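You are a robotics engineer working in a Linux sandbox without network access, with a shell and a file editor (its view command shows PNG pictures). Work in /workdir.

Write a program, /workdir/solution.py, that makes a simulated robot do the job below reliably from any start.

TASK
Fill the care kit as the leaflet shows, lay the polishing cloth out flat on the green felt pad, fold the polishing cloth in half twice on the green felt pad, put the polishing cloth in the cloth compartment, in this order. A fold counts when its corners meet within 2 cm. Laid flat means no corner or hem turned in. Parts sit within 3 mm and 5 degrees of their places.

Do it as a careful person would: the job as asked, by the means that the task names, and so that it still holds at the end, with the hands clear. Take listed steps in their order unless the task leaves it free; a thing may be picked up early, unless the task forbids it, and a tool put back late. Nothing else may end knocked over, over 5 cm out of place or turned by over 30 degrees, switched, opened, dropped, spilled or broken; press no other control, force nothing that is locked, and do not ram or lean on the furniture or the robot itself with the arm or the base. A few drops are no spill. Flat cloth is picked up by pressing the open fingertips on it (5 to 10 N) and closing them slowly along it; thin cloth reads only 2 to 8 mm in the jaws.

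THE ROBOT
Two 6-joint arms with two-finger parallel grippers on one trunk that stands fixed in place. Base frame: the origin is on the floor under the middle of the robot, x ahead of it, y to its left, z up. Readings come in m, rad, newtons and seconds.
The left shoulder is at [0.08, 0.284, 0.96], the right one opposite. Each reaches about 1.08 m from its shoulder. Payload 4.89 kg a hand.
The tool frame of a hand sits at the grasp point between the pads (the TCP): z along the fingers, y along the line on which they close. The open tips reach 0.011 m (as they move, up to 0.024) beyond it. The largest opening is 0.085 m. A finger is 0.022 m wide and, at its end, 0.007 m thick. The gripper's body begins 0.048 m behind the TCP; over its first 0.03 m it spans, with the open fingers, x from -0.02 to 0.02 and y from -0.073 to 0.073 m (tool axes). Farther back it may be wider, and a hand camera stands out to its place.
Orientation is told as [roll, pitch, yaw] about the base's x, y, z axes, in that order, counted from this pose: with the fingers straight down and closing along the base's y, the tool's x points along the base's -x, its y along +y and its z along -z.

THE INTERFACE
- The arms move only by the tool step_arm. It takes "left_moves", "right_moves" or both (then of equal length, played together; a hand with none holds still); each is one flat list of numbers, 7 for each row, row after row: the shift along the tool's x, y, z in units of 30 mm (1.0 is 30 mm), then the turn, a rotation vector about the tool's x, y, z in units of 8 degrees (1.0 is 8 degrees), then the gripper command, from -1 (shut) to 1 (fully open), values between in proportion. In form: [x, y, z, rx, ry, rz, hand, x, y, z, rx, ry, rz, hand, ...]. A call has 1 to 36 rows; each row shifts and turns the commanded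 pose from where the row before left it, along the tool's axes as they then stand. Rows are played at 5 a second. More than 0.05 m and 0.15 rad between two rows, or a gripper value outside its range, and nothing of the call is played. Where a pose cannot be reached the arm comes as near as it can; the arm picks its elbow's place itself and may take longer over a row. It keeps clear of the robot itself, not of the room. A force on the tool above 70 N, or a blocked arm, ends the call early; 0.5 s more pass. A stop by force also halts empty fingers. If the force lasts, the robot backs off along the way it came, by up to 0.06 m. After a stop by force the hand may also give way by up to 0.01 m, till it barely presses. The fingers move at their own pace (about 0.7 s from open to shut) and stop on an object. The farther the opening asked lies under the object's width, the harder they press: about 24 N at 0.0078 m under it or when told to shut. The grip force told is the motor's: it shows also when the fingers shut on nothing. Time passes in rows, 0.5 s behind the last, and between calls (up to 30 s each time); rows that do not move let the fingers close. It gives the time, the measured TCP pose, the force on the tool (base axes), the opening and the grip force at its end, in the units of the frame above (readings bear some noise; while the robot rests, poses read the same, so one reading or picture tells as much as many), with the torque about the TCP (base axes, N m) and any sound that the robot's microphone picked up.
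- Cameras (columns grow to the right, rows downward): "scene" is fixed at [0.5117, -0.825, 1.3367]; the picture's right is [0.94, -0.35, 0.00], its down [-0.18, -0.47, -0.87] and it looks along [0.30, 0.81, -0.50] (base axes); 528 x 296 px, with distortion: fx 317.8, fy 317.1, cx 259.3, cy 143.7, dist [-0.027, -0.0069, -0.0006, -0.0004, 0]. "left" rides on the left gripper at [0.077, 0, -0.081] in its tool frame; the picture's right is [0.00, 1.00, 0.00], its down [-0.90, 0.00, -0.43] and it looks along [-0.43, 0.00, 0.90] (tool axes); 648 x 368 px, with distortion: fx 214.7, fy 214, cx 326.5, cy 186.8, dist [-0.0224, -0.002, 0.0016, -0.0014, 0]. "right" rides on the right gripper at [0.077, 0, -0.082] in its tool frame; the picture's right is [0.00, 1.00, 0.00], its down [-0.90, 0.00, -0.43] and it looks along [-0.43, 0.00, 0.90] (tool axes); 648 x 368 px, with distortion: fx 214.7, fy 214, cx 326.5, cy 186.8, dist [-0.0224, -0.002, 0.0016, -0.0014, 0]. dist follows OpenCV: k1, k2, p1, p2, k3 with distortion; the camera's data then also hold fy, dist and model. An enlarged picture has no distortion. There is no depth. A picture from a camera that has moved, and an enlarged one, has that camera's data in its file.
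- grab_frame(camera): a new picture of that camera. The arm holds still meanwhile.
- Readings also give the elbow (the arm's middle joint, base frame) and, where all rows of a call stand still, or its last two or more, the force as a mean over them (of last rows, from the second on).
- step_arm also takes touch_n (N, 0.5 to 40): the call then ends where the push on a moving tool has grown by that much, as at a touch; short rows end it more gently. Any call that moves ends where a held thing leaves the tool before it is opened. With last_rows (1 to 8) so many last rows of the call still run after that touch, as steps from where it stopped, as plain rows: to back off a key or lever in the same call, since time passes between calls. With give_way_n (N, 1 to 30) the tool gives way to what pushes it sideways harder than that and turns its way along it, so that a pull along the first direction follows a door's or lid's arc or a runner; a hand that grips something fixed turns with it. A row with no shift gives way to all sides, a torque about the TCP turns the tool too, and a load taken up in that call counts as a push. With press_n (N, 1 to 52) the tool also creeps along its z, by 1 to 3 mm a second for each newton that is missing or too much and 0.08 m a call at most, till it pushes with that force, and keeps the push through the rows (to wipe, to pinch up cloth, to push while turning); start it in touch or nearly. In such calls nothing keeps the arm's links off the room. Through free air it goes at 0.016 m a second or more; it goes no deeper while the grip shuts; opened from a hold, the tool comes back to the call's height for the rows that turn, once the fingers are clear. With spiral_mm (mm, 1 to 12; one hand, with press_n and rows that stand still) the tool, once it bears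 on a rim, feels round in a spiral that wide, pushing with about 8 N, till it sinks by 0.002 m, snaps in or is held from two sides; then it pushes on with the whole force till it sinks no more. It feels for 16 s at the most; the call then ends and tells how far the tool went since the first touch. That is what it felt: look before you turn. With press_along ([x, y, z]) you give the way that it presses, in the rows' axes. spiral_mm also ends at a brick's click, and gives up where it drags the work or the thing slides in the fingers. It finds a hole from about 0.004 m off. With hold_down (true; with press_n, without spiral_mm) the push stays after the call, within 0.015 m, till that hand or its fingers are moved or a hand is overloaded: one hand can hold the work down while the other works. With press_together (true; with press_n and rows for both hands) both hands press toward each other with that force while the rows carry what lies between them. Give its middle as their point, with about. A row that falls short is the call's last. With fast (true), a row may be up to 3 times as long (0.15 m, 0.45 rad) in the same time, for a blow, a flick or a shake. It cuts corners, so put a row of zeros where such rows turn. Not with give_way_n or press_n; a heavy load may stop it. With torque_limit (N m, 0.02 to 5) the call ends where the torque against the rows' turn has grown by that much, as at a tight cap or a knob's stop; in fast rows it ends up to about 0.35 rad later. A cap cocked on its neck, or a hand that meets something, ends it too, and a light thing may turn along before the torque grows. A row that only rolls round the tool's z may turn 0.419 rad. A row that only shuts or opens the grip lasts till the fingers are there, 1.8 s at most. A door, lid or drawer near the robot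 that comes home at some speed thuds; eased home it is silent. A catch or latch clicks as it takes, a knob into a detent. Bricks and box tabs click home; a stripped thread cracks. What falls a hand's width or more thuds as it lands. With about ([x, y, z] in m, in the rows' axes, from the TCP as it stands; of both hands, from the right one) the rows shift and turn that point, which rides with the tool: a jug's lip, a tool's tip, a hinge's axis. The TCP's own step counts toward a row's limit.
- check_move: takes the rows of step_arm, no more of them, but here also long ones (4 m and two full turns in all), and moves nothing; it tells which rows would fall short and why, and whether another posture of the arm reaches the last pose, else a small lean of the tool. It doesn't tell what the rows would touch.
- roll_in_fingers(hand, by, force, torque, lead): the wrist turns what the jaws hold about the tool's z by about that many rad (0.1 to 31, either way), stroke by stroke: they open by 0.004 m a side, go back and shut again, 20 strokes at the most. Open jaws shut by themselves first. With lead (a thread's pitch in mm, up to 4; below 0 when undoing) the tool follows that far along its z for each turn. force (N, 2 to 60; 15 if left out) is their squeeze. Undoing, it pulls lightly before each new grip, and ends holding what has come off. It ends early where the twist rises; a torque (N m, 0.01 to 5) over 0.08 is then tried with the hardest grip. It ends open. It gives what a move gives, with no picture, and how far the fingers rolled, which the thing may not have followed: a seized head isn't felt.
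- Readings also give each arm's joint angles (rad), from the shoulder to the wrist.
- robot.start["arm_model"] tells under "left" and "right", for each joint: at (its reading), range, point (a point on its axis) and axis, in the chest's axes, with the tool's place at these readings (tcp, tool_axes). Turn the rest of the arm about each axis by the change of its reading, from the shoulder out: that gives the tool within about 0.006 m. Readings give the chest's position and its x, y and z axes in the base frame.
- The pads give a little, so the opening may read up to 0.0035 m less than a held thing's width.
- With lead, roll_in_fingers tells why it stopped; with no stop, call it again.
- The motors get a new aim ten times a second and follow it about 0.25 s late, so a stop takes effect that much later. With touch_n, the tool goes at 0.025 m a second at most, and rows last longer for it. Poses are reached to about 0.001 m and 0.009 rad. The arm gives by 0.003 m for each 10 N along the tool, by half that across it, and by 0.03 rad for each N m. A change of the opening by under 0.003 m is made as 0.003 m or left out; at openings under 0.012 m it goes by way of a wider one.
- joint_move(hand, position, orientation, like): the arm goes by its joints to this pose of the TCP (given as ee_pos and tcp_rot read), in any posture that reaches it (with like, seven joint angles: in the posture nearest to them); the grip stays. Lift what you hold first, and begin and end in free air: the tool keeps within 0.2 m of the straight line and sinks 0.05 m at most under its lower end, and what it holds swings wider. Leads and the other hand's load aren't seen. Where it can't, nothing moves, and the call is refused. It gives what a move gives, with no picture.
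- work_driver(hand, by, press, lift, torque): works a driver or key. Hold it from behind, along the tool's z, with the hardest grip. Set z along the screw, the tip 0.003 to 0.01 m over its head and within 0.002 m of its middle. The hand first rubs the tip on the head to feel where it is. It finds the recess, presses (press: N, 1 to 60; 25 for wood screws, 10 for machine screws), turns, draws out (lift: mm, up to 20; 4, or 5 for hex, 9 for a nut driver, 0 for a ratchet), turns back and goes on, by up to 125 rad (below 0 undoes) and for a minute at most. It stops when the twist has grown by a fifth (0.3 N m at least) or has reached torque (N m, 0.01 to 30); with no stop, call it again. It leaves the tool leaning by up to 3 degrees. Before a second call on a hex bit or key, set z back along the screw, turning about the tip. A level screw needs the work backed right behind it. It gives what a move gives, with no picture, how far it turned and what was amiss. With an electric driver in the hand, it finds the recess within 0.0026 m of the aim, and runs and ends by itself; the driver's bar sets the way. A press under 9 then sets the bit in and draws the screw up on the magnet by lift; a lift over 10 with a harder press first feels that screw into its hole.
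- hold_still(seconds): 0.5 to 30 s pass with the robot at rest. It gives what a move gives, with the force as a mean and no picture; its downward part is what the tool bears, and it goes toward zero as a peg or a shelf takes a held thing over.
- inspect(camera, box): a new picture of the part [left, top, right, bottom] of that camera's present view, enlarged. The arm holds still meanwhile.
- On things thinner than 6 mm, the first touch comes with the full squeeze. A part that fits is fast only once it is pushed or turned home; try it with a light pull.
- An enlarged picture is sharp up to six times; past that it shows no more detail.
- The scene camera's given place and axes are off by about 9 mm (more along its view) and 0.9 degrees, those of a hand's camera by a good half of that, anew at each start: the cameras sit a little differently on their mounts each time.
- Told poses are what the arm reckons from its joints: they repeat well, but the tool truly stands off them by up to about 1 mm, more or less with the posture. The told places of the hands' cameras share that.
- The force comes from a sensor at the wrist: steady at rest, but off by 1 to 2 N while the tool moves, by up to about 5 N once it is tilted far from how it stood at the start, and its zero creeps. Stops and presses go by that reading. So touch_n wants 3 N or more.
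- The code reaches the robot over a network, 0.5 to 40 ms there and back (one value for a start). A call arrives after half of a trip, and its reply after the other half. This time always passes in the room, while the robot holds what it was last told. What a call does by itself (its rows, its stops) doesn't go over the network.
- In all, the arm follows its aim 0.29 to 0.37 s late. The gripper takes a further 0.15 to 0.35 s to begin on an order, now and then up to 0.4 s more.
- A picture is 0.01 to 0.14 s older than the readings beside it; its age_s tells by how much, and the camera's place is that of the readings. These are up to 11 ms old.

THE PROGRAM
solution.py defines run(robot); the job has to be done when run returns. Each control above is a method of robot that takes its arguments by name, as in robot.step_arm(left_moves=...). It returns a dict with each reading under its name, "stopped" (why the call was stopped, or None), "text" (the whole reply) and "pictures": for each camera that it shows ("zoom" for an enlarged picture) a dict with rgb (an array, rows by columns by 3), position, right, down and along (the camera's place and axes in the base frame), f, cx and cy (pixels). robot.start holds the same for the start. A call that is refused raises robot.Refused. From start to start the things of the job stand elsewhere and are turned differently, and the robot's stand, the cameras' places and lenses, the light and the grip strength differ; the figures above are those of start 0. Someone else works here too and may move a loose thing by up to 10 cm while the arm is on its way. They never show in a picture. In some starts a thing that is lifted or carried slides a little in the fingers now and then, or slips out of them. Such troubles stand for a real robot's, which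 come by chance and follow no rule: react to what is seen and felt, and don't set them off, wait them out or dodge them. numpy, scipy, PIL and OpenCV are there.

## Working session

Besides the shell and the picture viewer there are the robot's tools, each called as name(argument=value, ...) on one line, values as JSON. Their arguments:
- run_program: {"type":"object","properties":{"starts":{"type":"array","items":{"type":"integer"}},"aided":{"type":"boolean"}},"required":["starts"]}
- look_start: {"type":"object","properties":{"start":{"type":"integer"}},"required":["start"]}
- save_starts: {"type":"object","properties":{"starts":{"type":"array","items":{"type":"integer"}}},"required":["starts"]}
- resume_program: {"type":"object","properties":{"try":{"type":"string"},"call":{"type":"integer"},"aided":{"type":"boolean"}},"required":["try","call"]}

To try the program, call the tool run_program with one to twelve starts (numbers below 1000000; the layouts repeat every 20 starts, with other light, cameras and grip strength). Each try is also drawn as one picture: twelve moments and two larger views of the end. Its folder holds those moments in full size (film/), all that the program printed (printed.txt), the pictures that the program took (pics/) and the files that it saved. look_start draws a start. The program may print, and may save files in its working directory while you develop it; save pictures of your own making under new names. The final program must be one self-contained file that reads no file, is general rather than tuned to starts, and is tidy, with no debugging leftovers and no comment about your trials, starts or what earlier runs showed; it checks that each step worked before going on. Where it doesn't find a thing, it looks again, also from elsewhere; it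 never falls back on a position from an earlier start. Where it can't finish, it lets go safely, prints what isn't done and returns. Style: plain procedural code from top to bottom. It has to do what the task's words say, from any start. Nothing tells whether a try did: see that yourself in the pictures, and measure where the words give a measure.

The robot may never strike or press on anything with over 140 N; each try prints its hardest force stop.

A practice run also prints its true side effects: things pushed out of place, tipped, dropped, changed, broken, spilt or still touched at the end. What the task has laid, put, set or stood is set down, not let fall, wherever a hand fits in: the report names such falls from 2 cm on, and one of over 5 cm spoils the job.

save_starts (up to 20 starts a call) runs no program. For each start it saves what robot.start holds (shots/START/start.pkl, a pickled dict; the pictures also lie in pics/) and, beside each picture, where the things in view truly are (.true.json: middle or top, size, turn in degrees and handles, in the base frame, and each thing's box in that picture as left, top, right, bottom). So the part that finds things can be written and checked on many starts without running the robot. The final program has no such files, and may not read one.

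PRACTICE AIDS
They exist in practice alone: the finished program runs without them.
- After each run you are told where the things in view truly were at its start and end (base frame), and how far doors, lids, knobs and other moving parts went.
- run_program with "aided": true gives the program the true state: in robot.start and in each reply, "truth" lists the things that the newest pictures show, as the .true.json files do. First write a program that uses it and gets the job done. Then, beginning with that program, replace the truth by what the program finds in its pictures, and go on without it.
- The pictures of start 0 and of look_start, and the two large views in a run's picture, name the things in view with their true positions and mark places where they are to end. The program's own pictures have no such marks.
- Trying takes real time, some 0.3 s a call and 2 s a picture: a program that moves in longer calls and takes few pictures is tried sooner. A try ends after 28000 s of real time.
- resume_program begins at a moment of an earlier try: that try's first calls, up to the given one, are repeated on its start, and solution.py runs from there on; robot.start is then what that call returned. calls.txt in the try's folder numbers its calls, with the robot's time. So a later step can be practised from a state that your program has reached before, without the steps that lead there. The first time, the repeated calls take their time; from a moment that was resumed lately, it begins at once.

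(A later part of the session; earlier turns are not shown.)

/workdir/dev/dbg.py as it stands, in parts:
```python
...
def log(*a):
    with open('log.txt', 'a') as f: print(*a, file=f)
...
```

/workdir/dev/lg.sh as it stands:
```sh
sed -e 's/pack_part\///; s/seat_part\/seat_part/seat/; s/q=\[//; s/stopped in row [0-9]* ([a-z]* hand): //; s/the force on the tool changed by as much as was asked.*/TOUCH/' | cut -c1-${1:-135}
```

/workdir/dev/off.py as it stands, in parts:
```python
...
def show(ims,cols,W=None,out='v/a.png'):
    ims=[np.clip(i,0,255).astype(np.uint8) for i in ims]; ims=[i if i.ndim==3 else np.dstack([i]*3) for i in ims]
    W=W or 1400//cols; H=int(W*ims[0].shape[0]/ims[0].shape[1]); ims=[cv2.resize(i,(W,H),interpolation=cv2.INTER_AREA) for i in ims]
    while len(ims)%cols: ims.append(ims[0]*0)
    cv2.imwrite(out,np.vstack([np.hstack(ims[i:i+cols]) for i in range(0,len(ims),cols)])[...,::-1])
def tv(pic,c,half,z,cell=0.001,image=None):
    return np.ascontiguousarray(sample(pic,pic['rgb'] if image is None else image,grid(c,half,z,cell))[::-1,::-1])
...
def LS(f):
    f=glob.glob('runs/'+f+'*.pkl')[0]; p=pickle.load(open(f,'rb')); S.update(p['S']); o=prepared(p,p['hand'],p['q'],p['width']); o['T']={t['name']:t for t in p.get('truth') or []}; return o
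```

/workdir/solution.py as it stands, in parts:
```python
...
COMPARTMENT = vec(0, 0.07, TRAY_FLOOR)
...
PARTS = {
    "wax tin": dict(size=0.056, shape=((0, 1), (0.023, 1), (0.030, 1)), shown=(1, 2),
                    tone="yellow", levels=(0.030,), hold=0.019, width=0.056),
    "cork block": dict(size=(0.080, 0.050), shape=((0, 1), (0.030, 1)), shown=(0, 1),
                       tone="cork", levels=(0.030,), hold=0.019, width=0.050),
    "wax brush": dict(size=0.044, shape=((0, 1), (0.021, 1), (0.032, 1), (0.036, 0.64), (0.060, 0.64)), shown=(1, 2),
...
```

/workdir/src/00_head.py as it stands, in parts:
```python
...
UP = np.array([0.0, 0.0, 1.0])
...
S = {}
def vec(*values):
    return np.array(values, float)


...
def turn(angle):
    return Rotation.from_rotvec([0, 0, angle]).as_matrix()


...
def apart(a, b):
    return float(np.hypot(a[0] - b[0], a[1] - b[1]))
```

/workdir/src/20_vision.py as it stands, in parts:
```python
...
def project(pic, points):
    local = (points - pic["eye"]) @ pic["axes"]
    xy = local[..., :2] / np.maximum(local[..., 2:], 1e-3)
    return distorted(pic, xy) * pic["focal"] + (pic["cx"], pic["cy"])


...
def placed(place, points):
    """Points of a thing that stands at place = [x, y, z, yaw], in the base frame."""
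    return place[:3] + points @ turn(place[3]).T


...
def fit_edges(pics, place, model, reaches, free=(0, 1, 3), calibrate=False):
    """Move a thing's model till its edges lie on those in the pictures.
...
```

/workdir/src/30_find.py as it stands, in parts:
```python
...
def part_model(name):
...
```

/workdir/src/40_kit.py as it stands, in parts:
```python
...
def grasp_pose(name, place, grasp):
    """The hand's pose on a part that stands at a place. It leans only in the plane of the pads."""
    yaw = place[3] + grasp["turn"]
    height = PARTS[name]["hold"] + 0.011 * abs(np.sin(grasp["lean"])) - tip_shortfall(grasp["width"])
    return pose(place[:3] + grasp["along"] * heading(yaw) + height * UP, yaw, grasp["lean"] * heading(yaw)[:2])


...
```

```bash
cd /workdir && for s in 60 62 64; do echo == $s; grep -E "seat_part|held|tray " runs/061_start$s/log.txt | dev/lg.sh 170 | head -48; done 2>&1 | cut -c1-170 | head -110
```

```text
== 60
#6 t=11.1 survey/sight_tray r 0.7476, -0.1795, 0.9788, -0.0001, -0.1, 0.002] F=[0.2, 0.1, 1.3] w=0.0  
#7 PIC 002_sight_tray right
   tray True [0.9131, -0.1711, 0.7391, -0.009] [('wax tin', [0.969, -0.24, 0.808], -85.0), ('care kit tray', [0.912, -0.17, 0.757], -90.0)]
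   held wax tin [-1.5, 0.7, 0.9] -85.0
#30 t=48.5 seat r 0.9702, -0.2416, 0.7847, 0.689, 0.1135, 0.0935] F=[-0.2, 0.0, 0.2] w=0.0548  
#31 t=51.1 seat r 0.9712, -0.2419, 0.7622, 0.6892, 0.1162, 0.0996] F=[0.0, -0.4, 1.6] w=0.0548 TOUCH
   tray True [0.9131, -0.1711, 0.7391, -0.009] [('cork block', [0.884, -0.238, 0.827], -91.0), ('care kit tray', [0.912, -0.17, 0.757], -90.0)]
   held cork block [1.4, 0.6, -0.7] -91.0
#42 t=69.2 seat r 0.8705, -0.2393, 0.7839, -0.007, 0.004, -0.002] F=[0.7, -0.8, 0.6] w=0.05  
#43 t=70.6 seat r 0.8707, -0.2386, 0.7765, -0.007, 0.005, -0.002] F=[-0.9, -0.6, 1.2] w=0.05 TOUCH
#44 t=73.9 seat r 0.8693, -0.2396, 0.7618, -0.007, -0.011, 0.0001] F=[-0.5, -0.2, 1.4] w=0.05 it sank and bears again, or is held from two sides; the com ['the right tool
   tray True [0.9131, -0.1711, 0.7391, -0.009] [('wax brush', [0.97, -0.306, 0.816], -63.0), ('care kit tray', [0.912, -0.167, 0.757], -90.0)]
   held wax brush [-1.8, 1.0, -0.2] -63.0
#55 t=87.7 seat r 0.9719, -0.3061, 0.8105, -0.0068, 0.122, 0.0022] F=[-0.4, -0.1, 0.0] w=0.0284  
#56 t=89.2 seat r 0.9716, -0.3068, 0.8028, -0.0068, 0.122, 0.0022] F=[-0.2, -0.1, 0.6] w=0.0284 TOUCH
#57 t=102.1 seat r 0.9751, -0.3058, 0.7889, 0.0076, 0.1189, 0.0109] F=[0.0, 0.5, 1.4] w=0.0284 it sank and bears again, or is held from two sides; the com ['the right too
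   tray True [0.9131, -0.1711, 0.7391, -0.009] [('oil bottle', [0.915, -0.305, 0.828], -105.0), ('care kit tray', [0.912, -0.167, 0.757], -91.0)]
   held oil bottle [-0.8, 0.4, 0.6] -105.0
#68 t=117.0 seat r 0.9166, -0.3068, 0.8064, -0.009, -0.002, 0.002] F=[0.3, -0.4, -0.3] w=0.0336  
#69 t=118.5 seat r 0.9164, -0.3065, 0.8, -0.007, -0.002, 0.002] F=[-0.3, 0.2, 0.4] w=0.0336 TOUCH
#70 t=124.6 seat r 0.9139, -0.3051, 0.784, 0.002, -0.003, 0.008] F=[0.1, -0.2, 1.1] w=0.0336 it sank and bears again, or is held from two sides; the com ['the right tool 
   tray True [0.9131, -0.1711, 0.7391, -0.009] [('red wax stick', [0.835, -0.32, 0.814], 168.0), ('care kit tray', [0.912, -0.168, 0.757], -91.0)]
   held red wax stick [-1.3, 0.8, 0.9] 168.0
#81 t=138.6 seat r 0.8364, -0.3206, 0.8011, -0.007, 0.002, -0.002] F=[-0.1, 0.0, 0.0] w=0.0176  
#82 t=140.0 seat r 0.8361, -0.3212, 0.7951, -0.007, 0.002, -0.002] F=[0.0, 0.0, 1.4] w=0.0176 TOUCH
#83 t=148.9 seat r 0.8323, -0.3185, 0.7791, -0.007, -0.004, 0.003] F=[0.0, -0.2, 1.3] w=0.0176 it sank and bears again, or is held from two sides; the com ['the right too
   tray True [0.9131, -0.1711, 0.7391, -0.009] [('yellow wax stick', [0.836, -0.283, 0.813], -88.0), ('care kit tray', [0.911, -0.169, 0.757], -92.0)]
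   held yellow wax stick [-0.5, 0.2, 1.2] -88.0
#94 t=161.9 seat r 0.8353, -0.2832, 0.8019, -0.007, -0.002, -0.005] F=[0.4, -0.1, 0.3] w=0.018  
#95 t=163.3 seat r 0.836, -0.2833, 0.7945, -0.007, -0.002, -0.005] F=[0.0, -0.1, 1.4] w=0.018 TOUCH
#96 t=172.2 seat r 0.8322, -0.2806, 0.7784, -0.007, -0.004, 0.0] F=[-0.2, 0.0, 1.9] w=0.018 it sank and bears again, or is held from two sides; the com ['the right tool w
   tray True [0.9131, -0.1711, 0.7391, -0.009] [('black wax stick', [0.868, -0.302, 0.849], 149.0), ('care kit tray', [0.912, -0.169, 0.757], -92.0)]
   held black wax stick [-0.3, 0.7, 1.0] 149.0
#107 t=185.9 seat r 0.8696, -0.3025, 0.8013, -0.007, 0.003, 0.003] F=[0.4, 0.2, 0.4] w=0.0176  
#108 t=187.5 seat r 0.8696, -0.3026, 0.7948, -0.007, 0.003, 0.003] F=[0.2, 0.0, 1.3] w=0.0176 TOUCH
#109 t=197.3 seat r 0.8659, -0.2996, 0.7787, -0.016, -0.0031, -0.004] F=[-0.7, -0.1, 0.8] w=0.0176 it sank and bears again, or is held from two sides; the com ['the right
== 62
#6 t=12.2 survey/sight_tray r 0.7493, -0.2409, 0.9796, -0.0, -0.098, 0.001] F=[-0.1, 0.4, -0.5] w=0.0  
#7 PIC 002_sight_tray right
   tray True [0.9126, -0.2206, 0.7392, -0.0039] [('wax tin', [0.971, -0.29, 0.811], -68.0), ('care kit tray', [0.912, -0.22, 0.757], -90.0)]
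   held wax tin [0.3, -0.6, 1.0] -68.0
#30 t=47.5 seat r 0.9718, -0.2912, 0.7845, 0.6959, 0.0964, 0.078] F=[0.0, -0.7, -0.8] w=0.0555  
#31 t=48.3 seat_part/settle r 0.9699, -0.291, 0.7838, 0.6959, 0.0949, 0.0767] F=[-0.3, -0.8, -1.4] w=0.0555  
#32 t=50.9 seat r 0.9705, -0.2911, 0.7622, 0.6959, 0.0895, 0.0722] F=[-0.2, 0.2, 0.7] w=0.0555 TOUCH
   tray True [0.9126, -0.2206, 0.7392, -0.0039] [('cork block', [0.884, -0.289, 0.802], -90.0), ('care kit tray', [0.912, -0.22, 0.757], -90.0)]
   held cork block [1.2, -0.2, 0.8] -90.0
#43 t=64.8 seat r 0.8825, -0.2878, 0.7848, -0.002, 0.0, 0.004] F=[-0.5, 0.2, -1.8] w=0.0502  
#44 t=66.3 seat r 0.8828, -0.2885, 0.7766, -0.002, -0.002, 0.004] F=[-0.7, 0.0, -0.5] w=0.0502 TOUCH
#45 t=70.2 seat r 0.8822, -0.2892, 0.761, -0.0, 0.0, -0.003] F=[-0.1, 0.6, 0.8] w=0.0502 it sank and bears again, or is held from two sides; the com ['the right tool went
   tray True [0.9126, -0.2206, 0.7392, -0.0039] [('wax brush', [0.972, -0.356, 0.818], 152.0), ('care kit tray', [0.912, -0.217, 0.757], -90.0)]
   held wax brush [-0.8, -0.2, -0.2] 152.0
#56 t=84.6 seat r 0.9715, -0.355, 0.8106, -0.0002, 0.124, -0.003] F=[-0.5, -0.4, -0.8] w=0.0285  
#57 t=86.2 seat r 0.9727, -0.356, 0.8039, -0.0, 0.121, 0.0] F=[-0.4, 0.6, -0.1] w=0.0285 TOUCH
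#58 t=102.0 seat r 0.9698, -0.3506, 0.7885, 0.0023, 0.131, -0.0096] F=[-0.9, 0.0, 0.2] w=0.0281 it sank and bears again, or is held from two sides; the com ['the right to
   tray True [0.9126, -0.2206, 0.7392, -0.0039] [('oil bottle', [0.916, -0.356, 0.833], -131.0), ('care kit tray', [0.913, -0.218, 0.757], -92.0)]
   held oil bottle [-0.3, -0.6, 0.4] -131.0
#69 t=118.4 seat r 0.9163, -0.3561, 0.8071, -0.009, -0.005, -0.005] F=[-0.2, -0.2, -1.1] w=0.0338  
#70 t=119.9 seat r 0.9154, -0.3554, 0.8002, -0.009, -0.004, -0.004] F=[-0.4, 0.3, -0.2] w=0.0338 TOUCH
#71 t=126.2 seat r 0.913, -0.3531, 0.7842, -0.009, -0.003, 0.0] F=[-0.4, 0.0, -0.3] w=0.0338 it sank and bears again, or is held from two sides; the com ['the right tool 
   tray True [0.9126, -0.2206, 0.7392, -0.0039] [('red wax stick', [0.836, -0.371, 0.813], -48.0), ('care kit tray', [0.913, -0.218, 0.757], -92.0)]
   held red wax stick [-0.1, -0.3, 1.4] -48.0
#82 t=141.0 seat r 0.8358, -0.3705, 0.8027, -0.007, 0.0, 0.007] F=[0.6, 3.1, -0.1] w=0.0179  
#83 t=142.5 seat r 0.8362, -0.3707, 0.7946, -0.009, 0.0, 0.002] F=[-0.1, 1.8, 0.5] w=0.0179 TOUCH
#84 t=159.9 seat r 0.8358, -0.3709, 0.7947, 0.012, 0.009, -0.0019] F=[2.3, 0.5, 6.5] w=0.0179  ['the right tool went since the first touch: [-0.0007, -0.0002, 0.0]']
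#85 t=161.0 seat r 0.8356, -0.3711, 0.7948, -0.004, 0.005, -0.002] F=[0.0, 0.5, -0.8] w=0.0179 TOUCH
   tray False [0.9126, -0.2206, 0.7392, -0.0039] [('red wax stick', [0.853, -0.371, 0.822], 102.0), ('care kit tray', [0.91, -0.222, 0.757], -92.0)]
#113 t=195.9 sight_tray r 0.7621, -0.2208, 0.9782, 0.0031, -0.098, -0.0023] F=[-0.6, 0.8, -1.0] w=0.0175  
#114 PIC 030_sight_tray right
   held red wax stick [-46.8, 149.2, -36.3] 107.0
   ! held red wax stick [-46.8, 149.2, -36.3]
#117 t=202.2 seat r 0.827, -0.3703, 0.8025, -0.047, 0.001, -0.0] F=[-1.2, 1.2, -0.7] w=0.0175  
#118 t=204.7 seat r 0.8269, -0.3704, 0.7762, -0.047, 0.001, -0.0] F=[-1.0, 0.6, -0.8] w=0.0175  
   tray True [0.9099, -0.2228, 0.7392, -0.0447] [('yellow wax stick', [0.829, -0.332, 0.813], 47.0), ('care kit tray', [0.91, -0.222, 0.757], -92.0)]
   held yellow wax stick [-0.2, -0.3, 0.9] 47.0
#129 t=220.0 seat r 0.8282, -0.3326, 0.8021, 0.046, -0.0022, 0.0049] F=[-0.1, 0.3, -0.7] w=0.0179  
#130 t=222.6 seat r 0.8296, -0.3321, 0.7791, 0.036, -0.0028, -0.0051] F=[-0.2, 0.7, 0.6] w=0.0179 TOUCH
   tray True [0.9099, -0.2228, 0.7392, -0.0447] [('black wax stick', [0.861, -0.353, 0.85], 176.0), ('care kit tray', [0.91, -0.222, 0.757], -92.0)]
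   held black wax stick [-0.3, -0.6, 0.6] 176.0
#141 t=237.3 seat r 0.8607, -0.3519, 0.8016, 0.037, -0.0001, 0.002] F=[-0.2, 0.5, -0.4] w=0.0179  
#142 t=239.9 seat r 0.8613, -0.3523, 0.7796, 0.047, 0.0007, 0.007] F=[-1.1, 0.7, -0.5] w=0.0179 TOUCH
== 64
#6 t=9.7 survey/sight_tray r 0.6896, -0.2841, 0.9803, -0.0018, -0.103, -0.0038] F=[-0.4, 0.2, 0.5] w=0.0  
#7 PIC 002_sight_tray right
   tray True [0.8625, -0.27, 0.7399, 0.0002] [('wax tin', [0.919, -0.339, 0.803], 77.0), ('care kit tray', [0.862, -0.27, 0.757], -90.0)]
   held wax tin [-1.2, 0.2, 0.4] 77.0
#30 t=43.7 seat r 0.9209, -0.3405, 0.7843, -0.694, 0.0015, -0.0013] F=[1.1, 0.0, -0.9] w=0.0556  
#31 t=46.3 seat r 0.9202, -0.3404, 0.7609, -0.694, 0.0, 0.0] F=[0.7, 0.5, 0.4] w=0.0556 TOUCH
   tray True [0.8625, -0.27, 0.7399, 0.0002] [('cork block', [0.834, -0.338, 0.827], -90.0), ('care kit tray', [0.862, -0.27, 0.757], -90.0)]
   held cork block [0.2, -0.3, -0.5] -90.0
#42 t=62.2 seat r 0.8324, -0.3378, 0.7853, 0.003, 0.0, 0.0] F=[1.2, 0.5, 0.9] w=0.05  
#43 t=64.8 seat r 0.8324, -0.3392, 0.7625, 0.003, 0.0, 0.0] F=[0.7, -1.1, 0.2] w=0.05 TOUCH
   tray True [0.8625, -0.27, 0.7399, 0.0002] [('wax brush', [0.922, -0.404, 0.811], -94.0), ('care kit tray', [0.862, -0.267, 0.757], -90.0)]
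   held wax brush [-0.5, 1.3, -1.5] -94.0
#54 t=79.7 seat r 0.9222, -0.4051, 0.8092, -0.344, -0.004, 0.0036] F=[1.0, 0.5, 0.6] w=0.0284  
#55 t=82.2 seat r 0.9228, -0.4045, 0.7874, -0.347, -0.0012, 0.0026] F=[0.5, 0.6, 0.6] w=0.0284 TOUCH
   tray True [0.8625, -0.27, 0.7399, 0.0002] [('oil bottle', [0.865, -0.405, 0.833], -7.0), ('care kit tray', [0.862, -0.267, 0.757], -90.0)]
   held oil bottle [-1.5, 0.6, -0.5] -7.0
#66 t=98.5 seat r 0.867, -0.4046, 0.8081, 0.005, -0.0, 0.002] F=[0.2, -0.6, -0.4] w=0.0336  
#67 t=100.1 seat r 0.8671, -0.4044, 0.8002, 0.005, -0.0, 0.005] F=[0.1, 1.6, 0.2] w=0.0336 TOUCH
#68 t=118.8 seat r 0.8674, -0.4038, 0.7849, 0.011, 0.009, 0.0001] F=[4.8, 2.0, 8.2] w=0.0336  ['the right tool went since the first touch: [0.0001, -0.0002, 0.0]']
   tray True [0.8625, -0.27, 0.7399, 0.0002] [('red wax stick', [0.785, -0.422, 0.813], 29.0), ('care kit tray', [0.863, -0.269, 0.757], -90.0)]
   held red wax stick [-0.5, -0.3, 0.2] 29.0
#79 t=133.0 seat r 0.7866, -0.4203, 0.8035, 0.002, 0.002, 0.002] F=[0.1, -0.5, -0.2] w=0.0176  
#80 t=134.6 seat r 0.7874, -0.4212, 0.7952, 0.002, 0.003, 0.002] F=[0.8, 0.3, -0.4] w=0.0176 TOUCH
#81 t=152.9 seat r 0.7876, -0.4208, 0.7795, -0.002, -0.0, -0.007] F=[-1.0, -4.1, 7.7] w=0.0176  ['the right tool went since the first touch: [0.0002, 0.0003, -0.0002]']
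   tray True [0.8625, -0.27, 0.7399, 0.0002] [('yellow wax stick', [0.786, -0.383, 0.848], -5.0), ('care kit tray', [0.862, -0.271, 0.757], -90.0)]
   held yellow wax stick [-0.7, 0.0, 0.3] -5.0
#92 t=167.3 seat r 0.787, -0.3832, 0.8033, 0.0, -0.002, -0.002] F=[1.2, 0.5, 0.3] w=0.018  
#93 t=169.9 seat r 0.7859, -0.3835, 0.7801, 0.0, -0.002, -0.002] F=[0.9, 0.3, 1.4] w=0.018 TOUCH
```

```bash
cd /workdir && ls -d runs/*start51*; grep -h -B3 -A6 "left the tool" runs/*/log.txt | dev/lg.sh 200 | head -70
```

```text
runs/034_start51
#42 t=57.9 pick_part/settle r 0.7073, -0.0646, 0.7569, 0.171, -0.0046, -0.0028] F=[-0.5, 0.1, 0.7] w=0.0704  
#43 t=58.7 pick_part/settle r 0.7081, -0.0638, 0.7579, 0.162, 0.0053, -0.0012] F=[0.0, -0.3, 0.5] w=0.0704  
#44 t=61.0 pick_part/set_grip r 0.7083, -0.0638, 0.7579, 0.164, 0.0033, -0.0015] F=[0.0, -0.2, 0.5] w=0.05  
#45 t=62.8 carry_part r 0.7082, -0.0644, 0.8518, 0.164, 0.0072, -0.0008] F=[-0.4, 0.0, 0.2] w=0.0122 the held thing left the tool; the commanded pose is now the 
#46 t=64.7 set_grip r 0.7082, -0.0642, 0.8522, 0.164, 0.0072, -0.0008] F=[-0.1, 0.0, 0.3] w=0.0551  
#47 t=65.5 fill_kit/rise r 0.7081, -0.0642, 0.8589, 0.164, 0.0062, -0.001] F=[-0.6, -0.4, 0.2] w=0.0551  
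#48 t=66.8 fill_kit/overview r 0.7105, -0.0901, 0.9616, -0.002, -0.201, 0.0004] F=[0.3, 0.3, -1.2] w=0.0  
#49 PIC 014_overview right
#50 t=68.9 fill_kit/overview r 0.7127, -0.3893, 0.9611, -0.0003, -0.202, 0.003] F=[-0.2, 0.8, -0.8] w=0.0  
#51 PIC 015_overview right
--
#49 t=100.7  l 0.4741, 0.1251, 0.8909, 1.569, -0.0014, -0.798] F=[0.4, 1.9, 1.2] w=0.0016  
#51 t=103.0  l 0.5598, 0.1249, 0.765, 1.5723, -0.0019, -0.796] F=[0.1, 2.6, 1.7] w=0.0016  
#53 t=105.3  l 0.7155, 0.1258, 0.7602, 1.5768, 0.0064, -0.8] F=[-0.5, 2.4, 1.4] w=0.0016  
#54 t=107.6  l 0.874, 0.1239, 0.7601, 1.57, -0.0051, -0.4] F=[-0.9, 0.5, 0.8] w=0.0 the held thing left the tool; the commanded pose is now the  
#56 t=115.5  l 0.4745, 0.1247, 1.055, -1.5677, -0.0048, 0.805] F=[0.3, 0.7, -2.2] w=0.0  
#57 t=117.2  l 0.4748, 0.125, 0.8905, -1.5681, -0.0037, 0.805] F=[0.8, 0.6, -2.5] w=0.0  
#59 t=119.5  l 0.5598, 0.1238, 0.7652, -1.572, 0.001, 0.794] F=[1.0, 0.6, -3.0] w=0.0  
#61 t=121.8  l 0.7154, 0.1245, 0.7599, -1.5698, 0.0008, 0.803] F=[0.3, 1.3, -3.2] w=0.0  
#62 t=124.1  l 0.8744, 0.1252, 0.7595, -1.5714, 0.0116, 0.391] F=[-0.1, 0.0, -1.1] w=0.0  
--
   pinch left [0.13, 0.132]
#25 PIC 007_spy_pinch right
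   pinch right [0.126, 0.141]
#26 t=73.6 fold_once l 0.8567, 0.3458, 0.8192, -1.643, -0.0018, 0.0031] F=[-0.1, -0.5, -0.8] w=0.002 the held thing left the tool; the commanded pose is now the 
#26 t=73.6 fold_once r 0.8525, 0.1103, 0.8181, 1.3513, 0.061, 0.2825] F=[-0.5, 0.8, -0.5] w=0.0 the held thing left the tool; the commanded pose is now the 
#27 t=81.2 fold_once l 0.8925, 0.1249, 0.7519, -2.939, 0.0029, 0.0006] F=[-0.4, 0.6, 0.4] w=0.002  
#27 t=81.2 fold_once r 0.666, 0.0644, 0.7508, 0.061, 0.2905, 0.0177] F=[-0.5, 0.5, -0.2] w=0.0  
#28 t=82.8 let_go/set_grip l 0.8925, 0.125, 0.752, -2.939, 0.0029, 0.0006] F=[0.1, 0.3, -0.1] w=0.03  
#28 t=82.8 let_go/set_grip r 0.666, 0.0645, 0.7508, 0.053, 0.2916, 0.0155] F=[-0.5, 0.4, -0.2] w=0.03  
#29 t=84.3 fold_once/let_go l 0.8925, 0.1251, 0.8459, -2.939, 0.0029, 0.0006] F=[0.1, 0.1, -1.0] w=0.03  
#29 t=84.3 fold_once/let_go r 0.6624, 0.0645, 0.8457, 0.053, 0.2916, 0.0155] F=[-0.8, 0.0, -1.0] w=0.03  
--
#60 t=144.0 fold_again/follow_hem r 0.6482, 0.0799, 0.7265, 1.8003, 1.035, 0.4749] F=[-0.5, -0.4, -0.2] w=0.064  
#61 t=147.3 fold_again/follow_hem l 0.6351, 0.1801, 0.7536, -1.6462, 1.0952, -0.1347] F=[0.6, -2.0, 3.0] w=0.0023  
#61 t=147.3 fold_again/follow_hem r 0.633, 0.0795, 0.7531, 1.807, 1.0354, 0.4751] F=[0.6, -1.1, -0.5] w=0.0106  
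#63 t=149.7 park r 0.6327, 0.0789, 0.9093, 1.7998, 0.1702, 0.0758] F=[-0.4, 0.4, -0.4] w=0.0 the held thing left the tool; the commanded pose is now the 
#64 t=154.4 sight_packet/look_down l 0.8517, 0.1392, 0.9595, -0.003, -0.002, -0.002] F=[0.0, 0.0, -0.3] w=0.0023  
#65 PIC 015_look_down left
   cloth ([[0.878, 0.186, 0.746], [0.881, 0.172, 0.744], [0.842, 0.138, 0.963], [0.838, 0.138, 0.971]], 0.985, 0.12) [9, 14, 225, 225, 234, 234]
STATE packet 65
#66 t=157.7 park l 0.6429, 0.5751, 0.99, 0.003, -0.003, 0.002] F=[0.6, -0.1, -0.1] w=0.0023  
   corners [[0.958, 0.153], [0.823, 0.186], [0.84, 0.043], [1.014, 0.008]] blunt 0.025 area 0.247
--
#50 t=106.7 fold_once/pinch r 0.6751, 0.1616, 0.7447, -0.0242, 0.1009, -0.0064] F=[0.4, 0.2, 0.6] w=0.0399 TOUCH
#51 t=115.8 fold_once/pinch l 0.927, 0.1444, 0.745, -0.026, 0.0028, -0.0071] F=[-1.4, -0.7, 6.5] w=0.0021  
#51 t=115.8 fold_once/pinch r 0.6756, 0.1613, 0.7464, -0.0239, 0.101, -0.0004] F=[-0.7, -2.1, 8.6] w=0.008  
#52 t=117.1 fold_once/carry l 0.9266, 0.1445, 0.8092, -0.0262, 0.0306, -0.0158] F=[0.1, 0.4, -0.1] w=0.0021 the held thing left the tool; the commanded pose is now the 
#52 t=117.1 fold_once/carry r 0.6744, 0.1616, 0.8095, -0.024, 0.098, -0.0024] F=[-0.2, 0.1, -0.5] w=0.0 the held thing left the tool; the commanded pose is now the 
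#53 t=122.9 fold_once/carry l 0.8947, 0.0548, 0.7531, 0.0418, 0.0236, -0.015] F=[0.8, -0.3, 2.3] w=0.0021  
#53 t=122.9 fold_once/carry r 0.6425, 0.0557, 0.7514, 0.037, 0.0989, 0.0037] F=[0.0, 0.7, -0.5] w=0.0  
#54 t=124.3 fold_once/carry l 0.8479, 0.0576, 0.7513, 0.042, -0.0019, -0.0021] F=[0.9, 0.7, 0.7] w=0.0021  
#54 t=124.3 fold_once/carry r 0.5963, 0.0558, 0.7521, 0.0464, 0.1054, -0.0071] F=[0.0, 0.1, -0.1] w=0.0  
#55 t=125.9 let_go/set_grip l 0.8481, 0.0576, 0.7513, 0.042, -0.0019, -0.0021] F=[0.5, 0.8, 0.0] w=0.0301  
#55 t=125.9 let_go/set_grip r 0.5964, 0.0559, 0.752, 0.0484, 0.1055, -0.0069] F=[0.2, 0.1, -0.5] w=0.0301  
--
#30 t=141.3 pinch l 0.9164, 0.1411, 0.7527, -0.011, 0.002, -0.002] F=[0.0, 0.2, 0.3] w=0.0299  
#31 t=142.8 pinch l 0.9169, 0.1411, 0.7446, -0.011, 0.004, -0.002] F=[-0.5, 0.1, 1.2] w=0.0299 TOUCH
#32 t=146.3 pinch l 0.9172, 0.1414, 0.7448, -0.01, 0.003, 0.004] F=[-1.2, 0.0, 4.7] w=0.0  
#34 t=147.2  l 0.917, 0.1417, 0.7609, -0.01, 0.002, 0.005] F=[-0.4, -0.5, -0.5] w=0.0 the held thing left the tool; the commanded pose is now the  
#35 t=148.0  l 0.917, 0.1412, 0.7486, -0.01, 0.002, 0.005] F=[-0.2, 0.0, -0.2] w=0.0  
#36 t=149.5 let_go/set_grip l 0.917, 0.1412, 0.7485, -0.01, 0.002, 0.005] F=[-0.2, 0.0, -0.2] w=0.0299  
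#37 t=150.9 let_go l 0.9166, 0.1416, 0.8433, -0.01, 0.002, 0.005] F=[-0.7, 0.1, -0.5] w=0.0299  
#39 t=154.4 pinch l 0.8051, 0.278, 0.7517, -1.657, -0.0004, -0.005] F=[-0.2, 0.1, -0.2] w=0.0299  
#40 t=155.9 pinch l 0.8058, 0.2784, 0.7445, -1.665, 0.0044, 0.0036] F=[-0.5, -0.5, 0.4] w=0.0299 TOUCH
#41 t=159.4 pinch l 0.8068, 0.2786, 0.7452, -1.665, 0.0091, 0.0011] F=[0.8, -1.1, 5.3] w=0.0014  
--
#66 t=192.4 pinch l 0.7539, 0.2919, 0.7519, -1.74, -0.0046, 0.0028] F=[0.1, -0.4, 0.1] w=0.0299  
#67 t=193.9 pinch l 0.7555, 0.2911, 0.7445, -1.738, 0.003, -0.0005] F=[-0.5, -0.2, 1.2] w=0.0299 TOUCH
#68 t=202.0 pinch l 0.7551, 0.2911, 0.745, -1.738, 0.0, 0.0] F=[-1.2, -0.7, 5.9] w=0.0079  
```

```bash
cd /workdir && cat > dev/k5.py <<'E'
exec(open('dev/off.py').read())
import re
ims=[]
for d in sorted(glob.glob('runs/061_start*')):
    plans=[]; L_=open(d+'/log.txt').read().split('\n'); plan=None; out=[]
    for l in L_:
        if l.startswith('   plan') and '{' in l: plan=eval(l[8:])
        m=re.match(r'#\d+ PIC (\d+)_pack_part',l)
        if m:
            pic=LS(d[5:]+'/'+m.group(1)); T=pic['T']
            names=[n for n in PARTS if n not in S['packed'] and n not in S['loose'] and n in T and apart(T[n]['centre'],pic['q'])<0.04]
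            if not names: continue
            name=names[0]; q=pic['q']; yaw=q[3]-plan['turn']
            hp=vec(*(q[:3]-grasp_pose(name,vec(0,0,0,yaw),plan)[:3]),yaw)
            res=[]
            for free in ((0,1),(0,1,2)):
                pl,met=fit_edges([pic],hp,part_model(name),(0.006,0.003,0.002),free)
                res.append((np.round((pl[:3]-hp[:3])@turn(q[3])*1000,1).tolist(),round(met,2)))
            tr=(vec(*T[name]['centre'])-hp[:3]-PARTS[name]['height']/2*UP)@turn(q[3])*1000
            print(d[-2:],name[:8].ljust(8),res,'true',np.round(tr,1))
            if d.endswith('66'):
                im=pic['rgb'].copy()
                for image,points,normals,least in part_model(name)(pic,hp):
                    for p in project(pic,placed(hp,points)): cv2.circle(im,tuple(int(v) for v in p),2,(0,255,0),-1)
                ims.append(im[::-1,::-1])
show(ims,3,500)
E
python3 dev/k5.py | sort -k2,3 -s | cut -c1-120
```

```text
60 black wa [([0.9, 0.2, 0.0], np.float64(0.95)), ([0.1, 0.2, 1.7], np.float64(0.95))] true [-0.3  0.7  1. ]
61 black wa [([0.3, 0.0, 0.0], np.float64(0.95)), ([0.7, 0.1, -0.7], np.float64(0.95))] true [-1.1  0.2  0.3]
62 black wa [([1.1, -0.4, 0.0], np.float64(0.94)), ([1.5, -0.4, -0.9], np.float64(0.94))] true [-0.3 -0.6  0.6]
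63 black wa [([0.9, 0.5, 0.0], np.float64(0.94)), ([2.0, 0.4, -2.4], np.float64(0.89))] true [-0.1 -0.3  0.9]
64 black wa [([-0.3, 0.9, 0.0], np.float64(0.95)), ([-0.6, 0.8, 0.8], np.float64(0.95))] true [-1.5  0.   0.9]
65 black wa [([0.4, 0.8, 0.0], np.float64(0.95)), ([1.7, 0.9, -2.8], np.float64(0.95))] true [-1.2 -0.1  0.5]
66 black wa [([0.2, 0.5, 0.0], np.float64(1.0)), ([0.3, 0.5, -0.1], np.float64(1.0))] true [-0.4 -1.   1.3]
67 black wa [([-0.7, -0.1, 0.0], np.float64(1.0)), ([-0.8, -0.1, 0.0], np.float64(1.0))] true [-1.9  0.5  0.4]
68 black wa [([-0.2, 0.8, 0.0], np.float64(1.0)), ([0.1, 0.8, -0.7], np.float64(1.0))] true [-0.9 -0.1  0.9]
69 black wa [([1.5, 1.3, 0.0], np.float64(0.95)), ([1.5, 1.3, -0.1], np.float64(0.95))] true [ 0.9 -0.5  1.7]
70 black wa [([0.7, -0.3, 0.0], np.float64(0.95)), ([1.9, -0.3, -2.6], np.float64(1.0))] true [-0.5 -0.6  2. ]
71 black wa [([0.4, 1.2, 0.0], np.float64(0.95)), ([0.7, 1.3, -0.7], np.float64(0.95))] true [-1.3  0.1  1.4]
60 cork blo [([0.0, 0.0, 0.0], 0.0), ([0.0, 0.0, 0.0], 0.0)] true [ 1.4  0.6 -0.7]
61 cork blo [([2.1, 0.4, 0.0], np.float64(0.4)), ([18.2, 15.8, -48.8], np.float64(0.21))] true [ 0.8 -0.1  0.1]
62 cork blo [([2.0, -1.1, 0.0], np.float64(0.4)), ([29.9, 32.1, -107.7], np.float64(0.28))] true [ 1.2 -0.2  0.8]
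63 cork blo [([0.0, 0.0, 0.0], 0.0), ([0.0, 0.0, 0.0], 0.0)] true [-0.1 -0.1  0.9]
64 cork blo [([0.0, 0.0, 0.0], 0.0), ([0.0, 0.0, 0.0], 0.0)] true [ 0.2 -0.3 -0.5]
65 cork blo [([0.0, 0.0, 0.0], 0.0), ([0.0, 0.0, 0.0], 0.0)] true [0.7 0.5 0.6]
66 cork blo [([0.1, -0.4, 0.0], 0.0), ([1.8, -0.5, -4.3], 0.0)] true [ 0.1 -0.1  0.3]
67 cork blo [([1.2, -1.9, 0.0], 0.0), ([0.9, -2.1, 1.1], 0.0)] true [ 1.3  0.1 -0.9]
68 cork blo [([3.3, -0.7, 0.0], np.float64(0.6)), ([3.9, 0.1, -3.4], np.float64(0.59))] true [-2.   0.   0.9]
69 cork blo [([1.7, -0.4, 0.0], np.float64(0.48)), ([30.6, 25.8, -96.3], np.float64(0.14))] true [ 0.8 -0.6  0.8]
70 cork blo [([1.9, -2.9, 0.0], np.float64(0.55)), ([11.2, -10.3, -19.8], np.float64(0.48))] true [0.3 0.1 0.4]
71 cork blo [([1.1, -1.9, 0.0], np.float64(0.59)), ([8.5, -7.7, -14.7], np.float64(0.48))] true [ 0.7 -0.1  0.4]
60 oil bott [([0.5, 0.4, 0.0], np.float64(0.72)), ([-1.6, 0.4, 4.9], np.float64(0.95))] true [-0.8  0.4  0.6]
61 oil bott [([-0.0, -0.2, 0.0], np.float64(0.7)), ([-1.4, -0.4, 3.6], np.float64(0.79))] true [-0.9 -0.1 -0.3]
62 oil bott [([0.2, -0.0, 0.0], np.float64(0.69)), ([-1.4, 0.0, 4.7], np.float64(0.82))] true [-0.3 -0.6  0.4]
63 oil bott [([0.6, 0.5, 0.0], np.float64(0.74)), ([-1.2, 0.8, 5.2], np.float64(0.83))] true [-1.  -0.   0.9]
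64 oil bott [([-0.2, 0.9, 0.0], np.float64(0.62)), ([-1.7, 0.9, 4.2], np.float64(0.78))] true [-1.5  0.6 -0.5]
65 oil bott [([0.9, 1.1, 0.0], np.float64(0.78)), ([-1.6, 1.0, 6.6], np.float64(0.82))] true [-0.4 -0.3  1.7]
66 oil bott [([0.4, -0.1, 0.0], np.float64(0.68)), ([-1.8, -0.1, 5.7], np.float64(0.9))] true [-0.  -1.3  0.6]
67 oil bott [([-0.5, -0.5, 0.0], np.float64(0.68)), ([-2.4, -0.4, 5.2], np.float64(0.84))] true [-1.4  0.4  0.2]
68 oil bott [([-0.0, 0.4, 0.0], np.float64(0.79)), ([-0.9, 0.6, 3.0], np.float64(0.75))] true [-0.2 -0.2 -0.3]
69 oil bott [([0.1, 0.5, 0.0], np.float64(0.79)), ([-1.8, 0.6, 4.7], np.float64(0.73))] true [-0.7 -0.9  0.9]
70 oil bott [([0.5, -0.5, 0.0], np.float64(0.77)), ([-0.6, -0.2, 2.6], np.float64(0.77))] true [-0.1 -0.1  2. ]
71 oil bott [([-0.2, 1.0, 0.0], np.float64(0.82)), ([-2.5, 1.3, 5.5], np.float64(0.89))] true [-0.9  0.3  1.2]
60 red wax  [([-0.2, -0.2, 0.0], np.float64(0.7)), ([1.3, -0.2, -2.8], np.float64(0.88))] true [-1.4  0.8  0.9]
61 red wax  [([0.7, -0.3, 0.0], np.float64(0.9)), ([1.4, -0.2, -1.2], np.float64(0.93))] true [-1.3 -0.3  1.4]
62 red wax  [([0.5, -0.1, 0.0], np.float64(0.85)), ([1.1, -0.0, -0.9], np.float64(0.88))] true [-0.1 -0.3  1.4]
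62 red wax  [([0.0, 0.0, 0.0], 0.0), ([0.0, 0.0, 0.0], 0.0)] true [17.6 -0.1  7.2]
63 red wax  [([0.6, 1.0, 0.0], np.float64(0.92)), ([1.3, 0.9, -1.1], np.float64(0.92))] true [-0.2  0.4  1.3]
64 red wax  [([0.5, 0.2, 0.0], np.float64(0.88)), ([1.4, 0.3, -2.0], np.float64(0.96))] true [-0.5 -0.3  0.2]
65 red wax  [([0.6, -0.3, 0.0], np.float64(0.78)), ([1.8, -0.3, -2.3], np.float64(0.86))] true [-0.1  0.4 -0.1]
66 red wax  [([-0.1, 0.4, 0.0], np.float64(0.9)), ([0.4, 0.4, -0.8], np.float64(0.9))] true [-0.1 -0.6  1.1]
67 red wax  [([0.4, -0.5, 0.0], np.float64(0.76)), ([1.5, -0.6, -2.4], np.float64(0.87))] true [-0.5 -0.   0.7]
68 red wax  [([0.3, 0.6, 0.0], np.float64(0.92)), ([0.8, 0.5, -1.1], np.float64(0.92))] true [-0.   0.   1.6]
69 red wax  [([0.5, 0.7, 0.0], np.float64(0.86)), ([1.0, 0.6, -0.9], np.float64(0.86))] true [ 0.  -0.9  1.1]
70 red wax  [([0.4, -0.8, 0.0], np.float64(0.86)), ([1.1, -0.8, -1.4], np.float64(0.83))] true [-0.6 -0.5  1.6]
71 red wax  [([0.9, 1.2, 0.0], np.float64(1.0)), ([1.2, 1.1, -0.5], np.float64(1.0))] true [-0.2 -0.1  0.4]
60 wax brus [([-0.6, 0.4, 0.0], np.float64(0.71)), ([2.2, 0.5, -4.9], np.float64(0.68))] true [-1.8  0.9 -0.2]
61 wax brus [([0.0, -0.4, 0.0], np.float64(0.73)), ([5.8, -0.5, -10.0], np.float64(0.72))] true [-1.4  0.2  0.1]
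62 wax brus [([-0.4, -0.2, 0.0], np.float64(0.65)), ([3.7, 0.3, -8.3], np.float64(0.7))] true [-0.8 -0.2 -0.2]
63 wax brus [([0.3, 0.7, 0.0], np.float64(0.68)), ([0.1, 0.7, 0.6], np.float64(0.68))] true [-0.4  0.1  0.1]
64 wax brus [([-0.4, 1.4, 0.0], np.float64(0.65)), ([0.6, 1.4, -2.8], np.float64(0.75))] true [-0.9  1.  -1.5]
65 wax brus [([-0.5, 0.6, 0.0], np.float64(0.65)), ([3.2, 1.0, -9.4], np.float64(0.86))] true [-1.2  0.3  0.1]
66 wax brus [([0.9, 0.6, 0.0], np.float64(0.72)), ([1.0, 0.6, -0.2], np.float64(0.72))] true [ 0.6 -0.3  0.1]
67 wax brus [([-0.2, -0.2, 0.0], np.float64(0.65)), ([-0.6, -0.2, 1.0], np.float64(0.68))] true [-0.1 -0.3 -0.1]
68 wax brus [([0.4, 0.9, 0.0], np.float64(0.73)), ([0.4, 0.9, 0.0], np.float64(0.73))] true [-0.6 -0.3  0.3]
69 wax brus [([-0.5, 0.4, 0.0], np.float64(0.64)), ([5.8, 0.3, -15.7], np.float64(0.58))] true [-0.8 -0.7 -0.6]
70 wax brus [([-0.1, -0.0, 0.0], np.float64(0.65)), ([-0.4, 0.0, 0.9], np.float64(0.65))] true [0.2 0.3 0.7]
71 wax brus [([0.6, 1.5, 0.0], np.float64(0.65)), ([4.4, 2.0, -8.6], np.float64(0.83))] true [-0.  -0.3  1. ]
60 wax tin  [([0.0, 0.0, 0.0], 0.0), ([0.0, 0.0, 0.0], 0.0)] true [-0.7  1.5  0.9]
61 wax tin  [([0.0, 0.0, 0.0], 0.0), ([0.0, 0.0, 0.0], 0.0)] true [0.3 0.3 1.1]
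62 wax tin  [([0.0, 0.0, 0.0], 0.0), ([0.0, 0.0, 0.0], 0.0)] true [-0.1 -0.6  1. ]
63 wax tin  [([-1.1, 0.5, 0.0], np.float64(0.55)), ([-9.8, 1.0, 7.2], np.float64(0.7))] true [-1.4 -0.1  1.6]
64 wax tin  [([-0.4, 1.2, 0.0], np.float64(0.57)), ([12.6, 1.9, -11.4], np.float64(0.79))] true [-1.  -0.6  0.4]
65 wax tin  [([-0.0, 0.4, 0.0], np.float64(0.43)), ([-11.5, 0.5, 9.9], np.float64(0.65))] true [-0.8 -0.2  0.9]
66 wax tin  [([-0.1, -0.4, 0.0], np.float64(0.45)), ([-12.4, -0.9, 10.6], np.float64(0.65))] true [ 0.9 -0.7  0.9]
67 wax tin  [([1.0, -0.5, 0.0], np.float64(0.5)), ([-11.3, 0.5, 10.5], np.float64(0.6))] true [ 1.  -0.6 -0. ]
68 wax tin  [([0.0, 0.0, 0.0], 0.0), ([0.0, 0.0, 0.0], 0.0)] true [-0.1  0.3  0.4]
69 wax tin  [([0.0, 0.0, 0.0], 0.0), ([0.0, 0.0, 0.0], 0.0)] true [-1.3 -0.2  0.8]
70 wax tin  [([0.1, -0.1, 0.0], np.float64(0.45)), ([-12.6, 0.6, 11.0], np.float64(0.6))] true [0.9 0.4 1.2]
71 wax tin  [([0.3, 1.3, 0.0], np.float64(0.52)), ([-1.5, 1.3, 1.5], np.float64(0.6))] true [-0.  -0.6  1.6]
60 yellow w [([0.7, 1.5, 0.0], np.float64(0.41)), ([33.9, 1.4, -64.6], np.float64(0.3))] true [-0.5  0.2  1.2]
61 yellow w [([-0.8, 0.4, 0.0], np.float64(0.55)), ([-3.3, 0.1, 8.2], np.float64(0.55))] true [-1.3 -0.2  0. ]
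62 yellow w [([0.4, -0.2, 0.0], np.float64(0.64)), ([3.0, -0.1, -6.1], np.float64(0.66))] true [-0.2 -0.3  0.9]
63 yellow w [([-0.2, 0.4, 0.0], np.float64(0.57)), ([-2.5, 0.8, 5.2], np.float64(0.62))] true [-0.8  0.1  0.8]
64 yellow w [([1.6, 0.7, 0.0], np.float64(0.94)), ([-0.6, 0.7, 4.9], np.float64(0.94))] true [-0.7  0.   0.3]
65 yellow w [([0.2, 0.6, 0.0], np.float64(0.63)), ([10.8, 1.3, -23.4], np.float64(0.86))] true [-1.1  0.2  1.3]
66 yellow w [([0.8, -0.1, 0.0], np.float64(0.55)), ([7.9, -0.4, -14.8], np.float64(0.64))] true [ 1.3 -0.9  0.9]
67 yellow w [([-0.8, -0.5, 0.0], np.float64(0.41)), ([-2.2, -0.7, 2.8], np.float64(0.46))] true [-1.  -0.5 -0.6]
68 yellow w [([1.0, 0.7, 0.0], np.float64(0.74)), ([4.9, 0.4, -9.1], np.float64(0.67))] true [ 0.4 -0.1  1.5]
69 yellow w [([1.2, 0.1, 0.0], np.float64(0.53)), ([1.3, 0.1, -0.2], np.float64(0.53))] true [-0.1 -0.5  0.4]
70 yellow w [([0.0, -0.3, 0.0], np.float64(0.57)), ([-1.8, 0.1, 3.8], np.float64(0.59))] true [-0.6  0.5  1.3]
71 yellow w [([1.3, 1.1, 0.0], np.float64(0.57)), ([13.4, 1.0, -23.6], np.float64(0.74))] true [ 0.9 -0.3  0.7]
```

View /workdir/v/a.png

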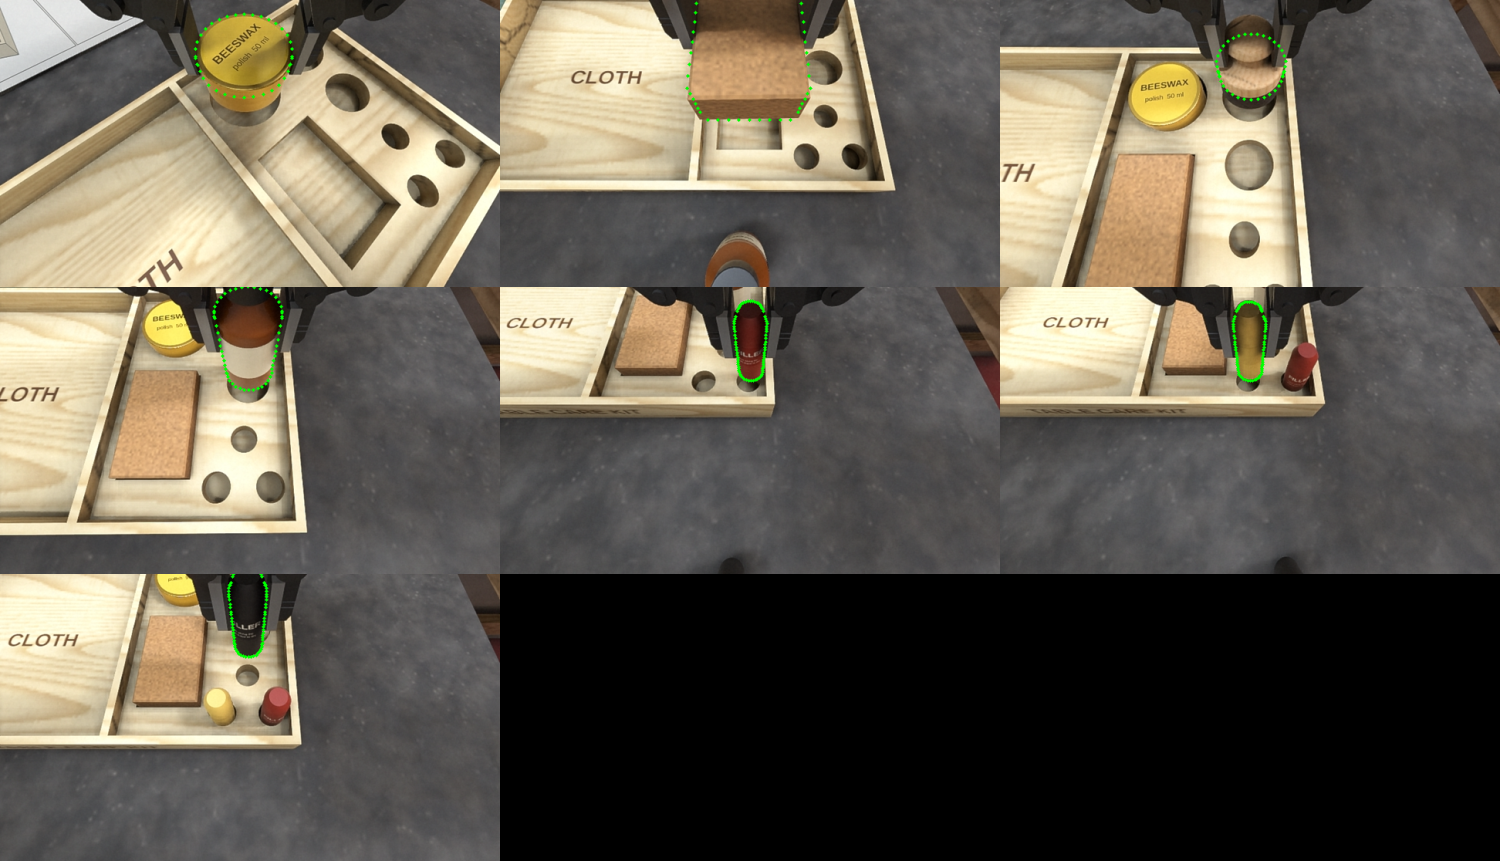

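```bash
cd /workdir && ls runs/05[4-9]_start41/*.pkl runs/060_start41/*.pkl runs/051*/*.pkl | tr '\n' ' ' | sed 's/runs\///g'; echo; cat > dev/k6.py <<'E'
exec(open('dev/off.py').read())
ims=[]
for f in sys.argv[1:]:
    pic=LS(f); c=placed(S['tray'],COMPARTMENT)
    ims.append(tv(pic,c,0.14,c[2]+0.008)); t=tv(pic,c,0.14,c[2]+0.008,image=pic['tones'])
    ims.append(t[...,1]*200); print(f, np.percentile(t[110:170,110:170].reshape(-1,3),[2,50,98],axis=0).round(2).tolist())
show(ims,4,330)
E
```

```text
051_start41/001_survey.pkl 051_start41/002_sight_tray.pkl 051_start41/003_survey.pkl 051_start41/004_survey.pkl 051_start41/005_survey.pkl 051_start41/006_survey.pkl 051_start41/007_survey.pkl 051_start41/008_survey.pkl 051_start41/009_sight_cloth.pkl 051_start41/010_look_down.pkl 051_start41/011_wing_spans.pkl 051_start41/012_look_down.pkl 051_start41/013_look_down.pkl 051_start41/014_look_down.pkl 051_start41/015_look_down.pkl 051_start41/016_look_down.pkl 051_start41/017_spy_wall.pkl 051_start41/018_look_down.pkl 051_start43/001_survey.pkl 051_start43/002_sight_tray.pkl 051_start43/003_survey.pkl 051_start43/004_survey.pkl 051_start43/005_survey.pkl 051_start43/006_survey.pkl 051_start43/007_survey.pkl 051_start43/008_survey.pkl 051_start43/009_sight_cloth.pkl 051_start43/010_look_down.pkl 051_start43/011_wing_spans.pkl 051_start43/012_look_down.pkl 051_start43/013_look_down.pkl 051_start43/014_look_down.pkl 051_start43/015_look_down.pkl 051_start43/016_look_down.pkl 051_start44/001_survey.pkl 051_start44/002_sight_tray.pkl 051_start44/003_survey.pkl 051_start44/004_survey.pkl 051_start44/005_survey.pkl 051_start44/006_survey.pkl 051_start44/007_survey.pkl 051_start44/008_survey.pkl 051_start44/009_sight_cloth.pkl 051_start44/010_look_down.pkl 051_start44/011_wing_spans.pkl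 051_start44/012_look_down.pkl 051_start44/013_look_down.pkl 051_start44/014_look_down.pkl 051_start44/015_fold_again.pkl 051_start44/016_look_down.pkl 051_start44/017_spy_wall.pkl 051_start44/018_look_down.pkl 051_start49/001_survey.pkl 051_start49/002_sight_tray.pkl 051_start49/003_survey.pkl 051_start49/004_survey.pkl 051_start49/005_survey.pkl 051_start49/006_survey.pkl 051_start49/007_survey.pkl 051_start49/008_survey.pkl 051_start49/009_sight_cloth.pkl 051_start49/010_look_down.pkl 051_start49/011_wing_spans.pkl 051_start49/012_look_down.pkl 051_start49/013_look_down.pkl 051_start49/014_look_down.pkl 051_start49/015_fold_again.pkl 051_start49/016_look_down.pkl 051_start49/017_spy_wall.pkl 051_start49/018_look_down.pkl 054_start41/001_look_down.pkl 055_start41/001_look_down.pkl 055_start41/002_side.pkl 055_start41/003_side.pkl 055_start41/004_side.pkl 055_start41/005_spy_t.pkl 055_start41/006_spy_t.pkl 055_start41/007_spy_t.pkl 055_start41/008_spy_t.pkl 055_start41/009_spy_t.pkl 055_start41/010_look_down.pkl 056_start41/001_look_down.pkl 056_start41/002_side.pkl 056_start41/003_side.pkl 056_start41/004_side.pkl 056_start41/005_side.pkl 056_start41/006_side.pkl 056_start41/007_side.pkl 057_start41/001_look_down.pkl 057_start41/002_look_down.pkl 057_start41/003_look_down.pkl 057_start41/004_look_down.pkl 058_start41/001_look_down.pkl 058_start41/002_side.pkl 058_start41/003_side.pkl 058_start41/004_side.pkl 058_start41/005_side.pkl 059_start41/001_look_down.pkl 059_start41/002_side.pkl 059_start41/003_side.pkl 059_start41/004_side.pkl 060_start41/001_look_down.pkl 060_start41/002_side.pkl 060_start41/003_side.pkl 060_start41/004_side.pkl 
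```

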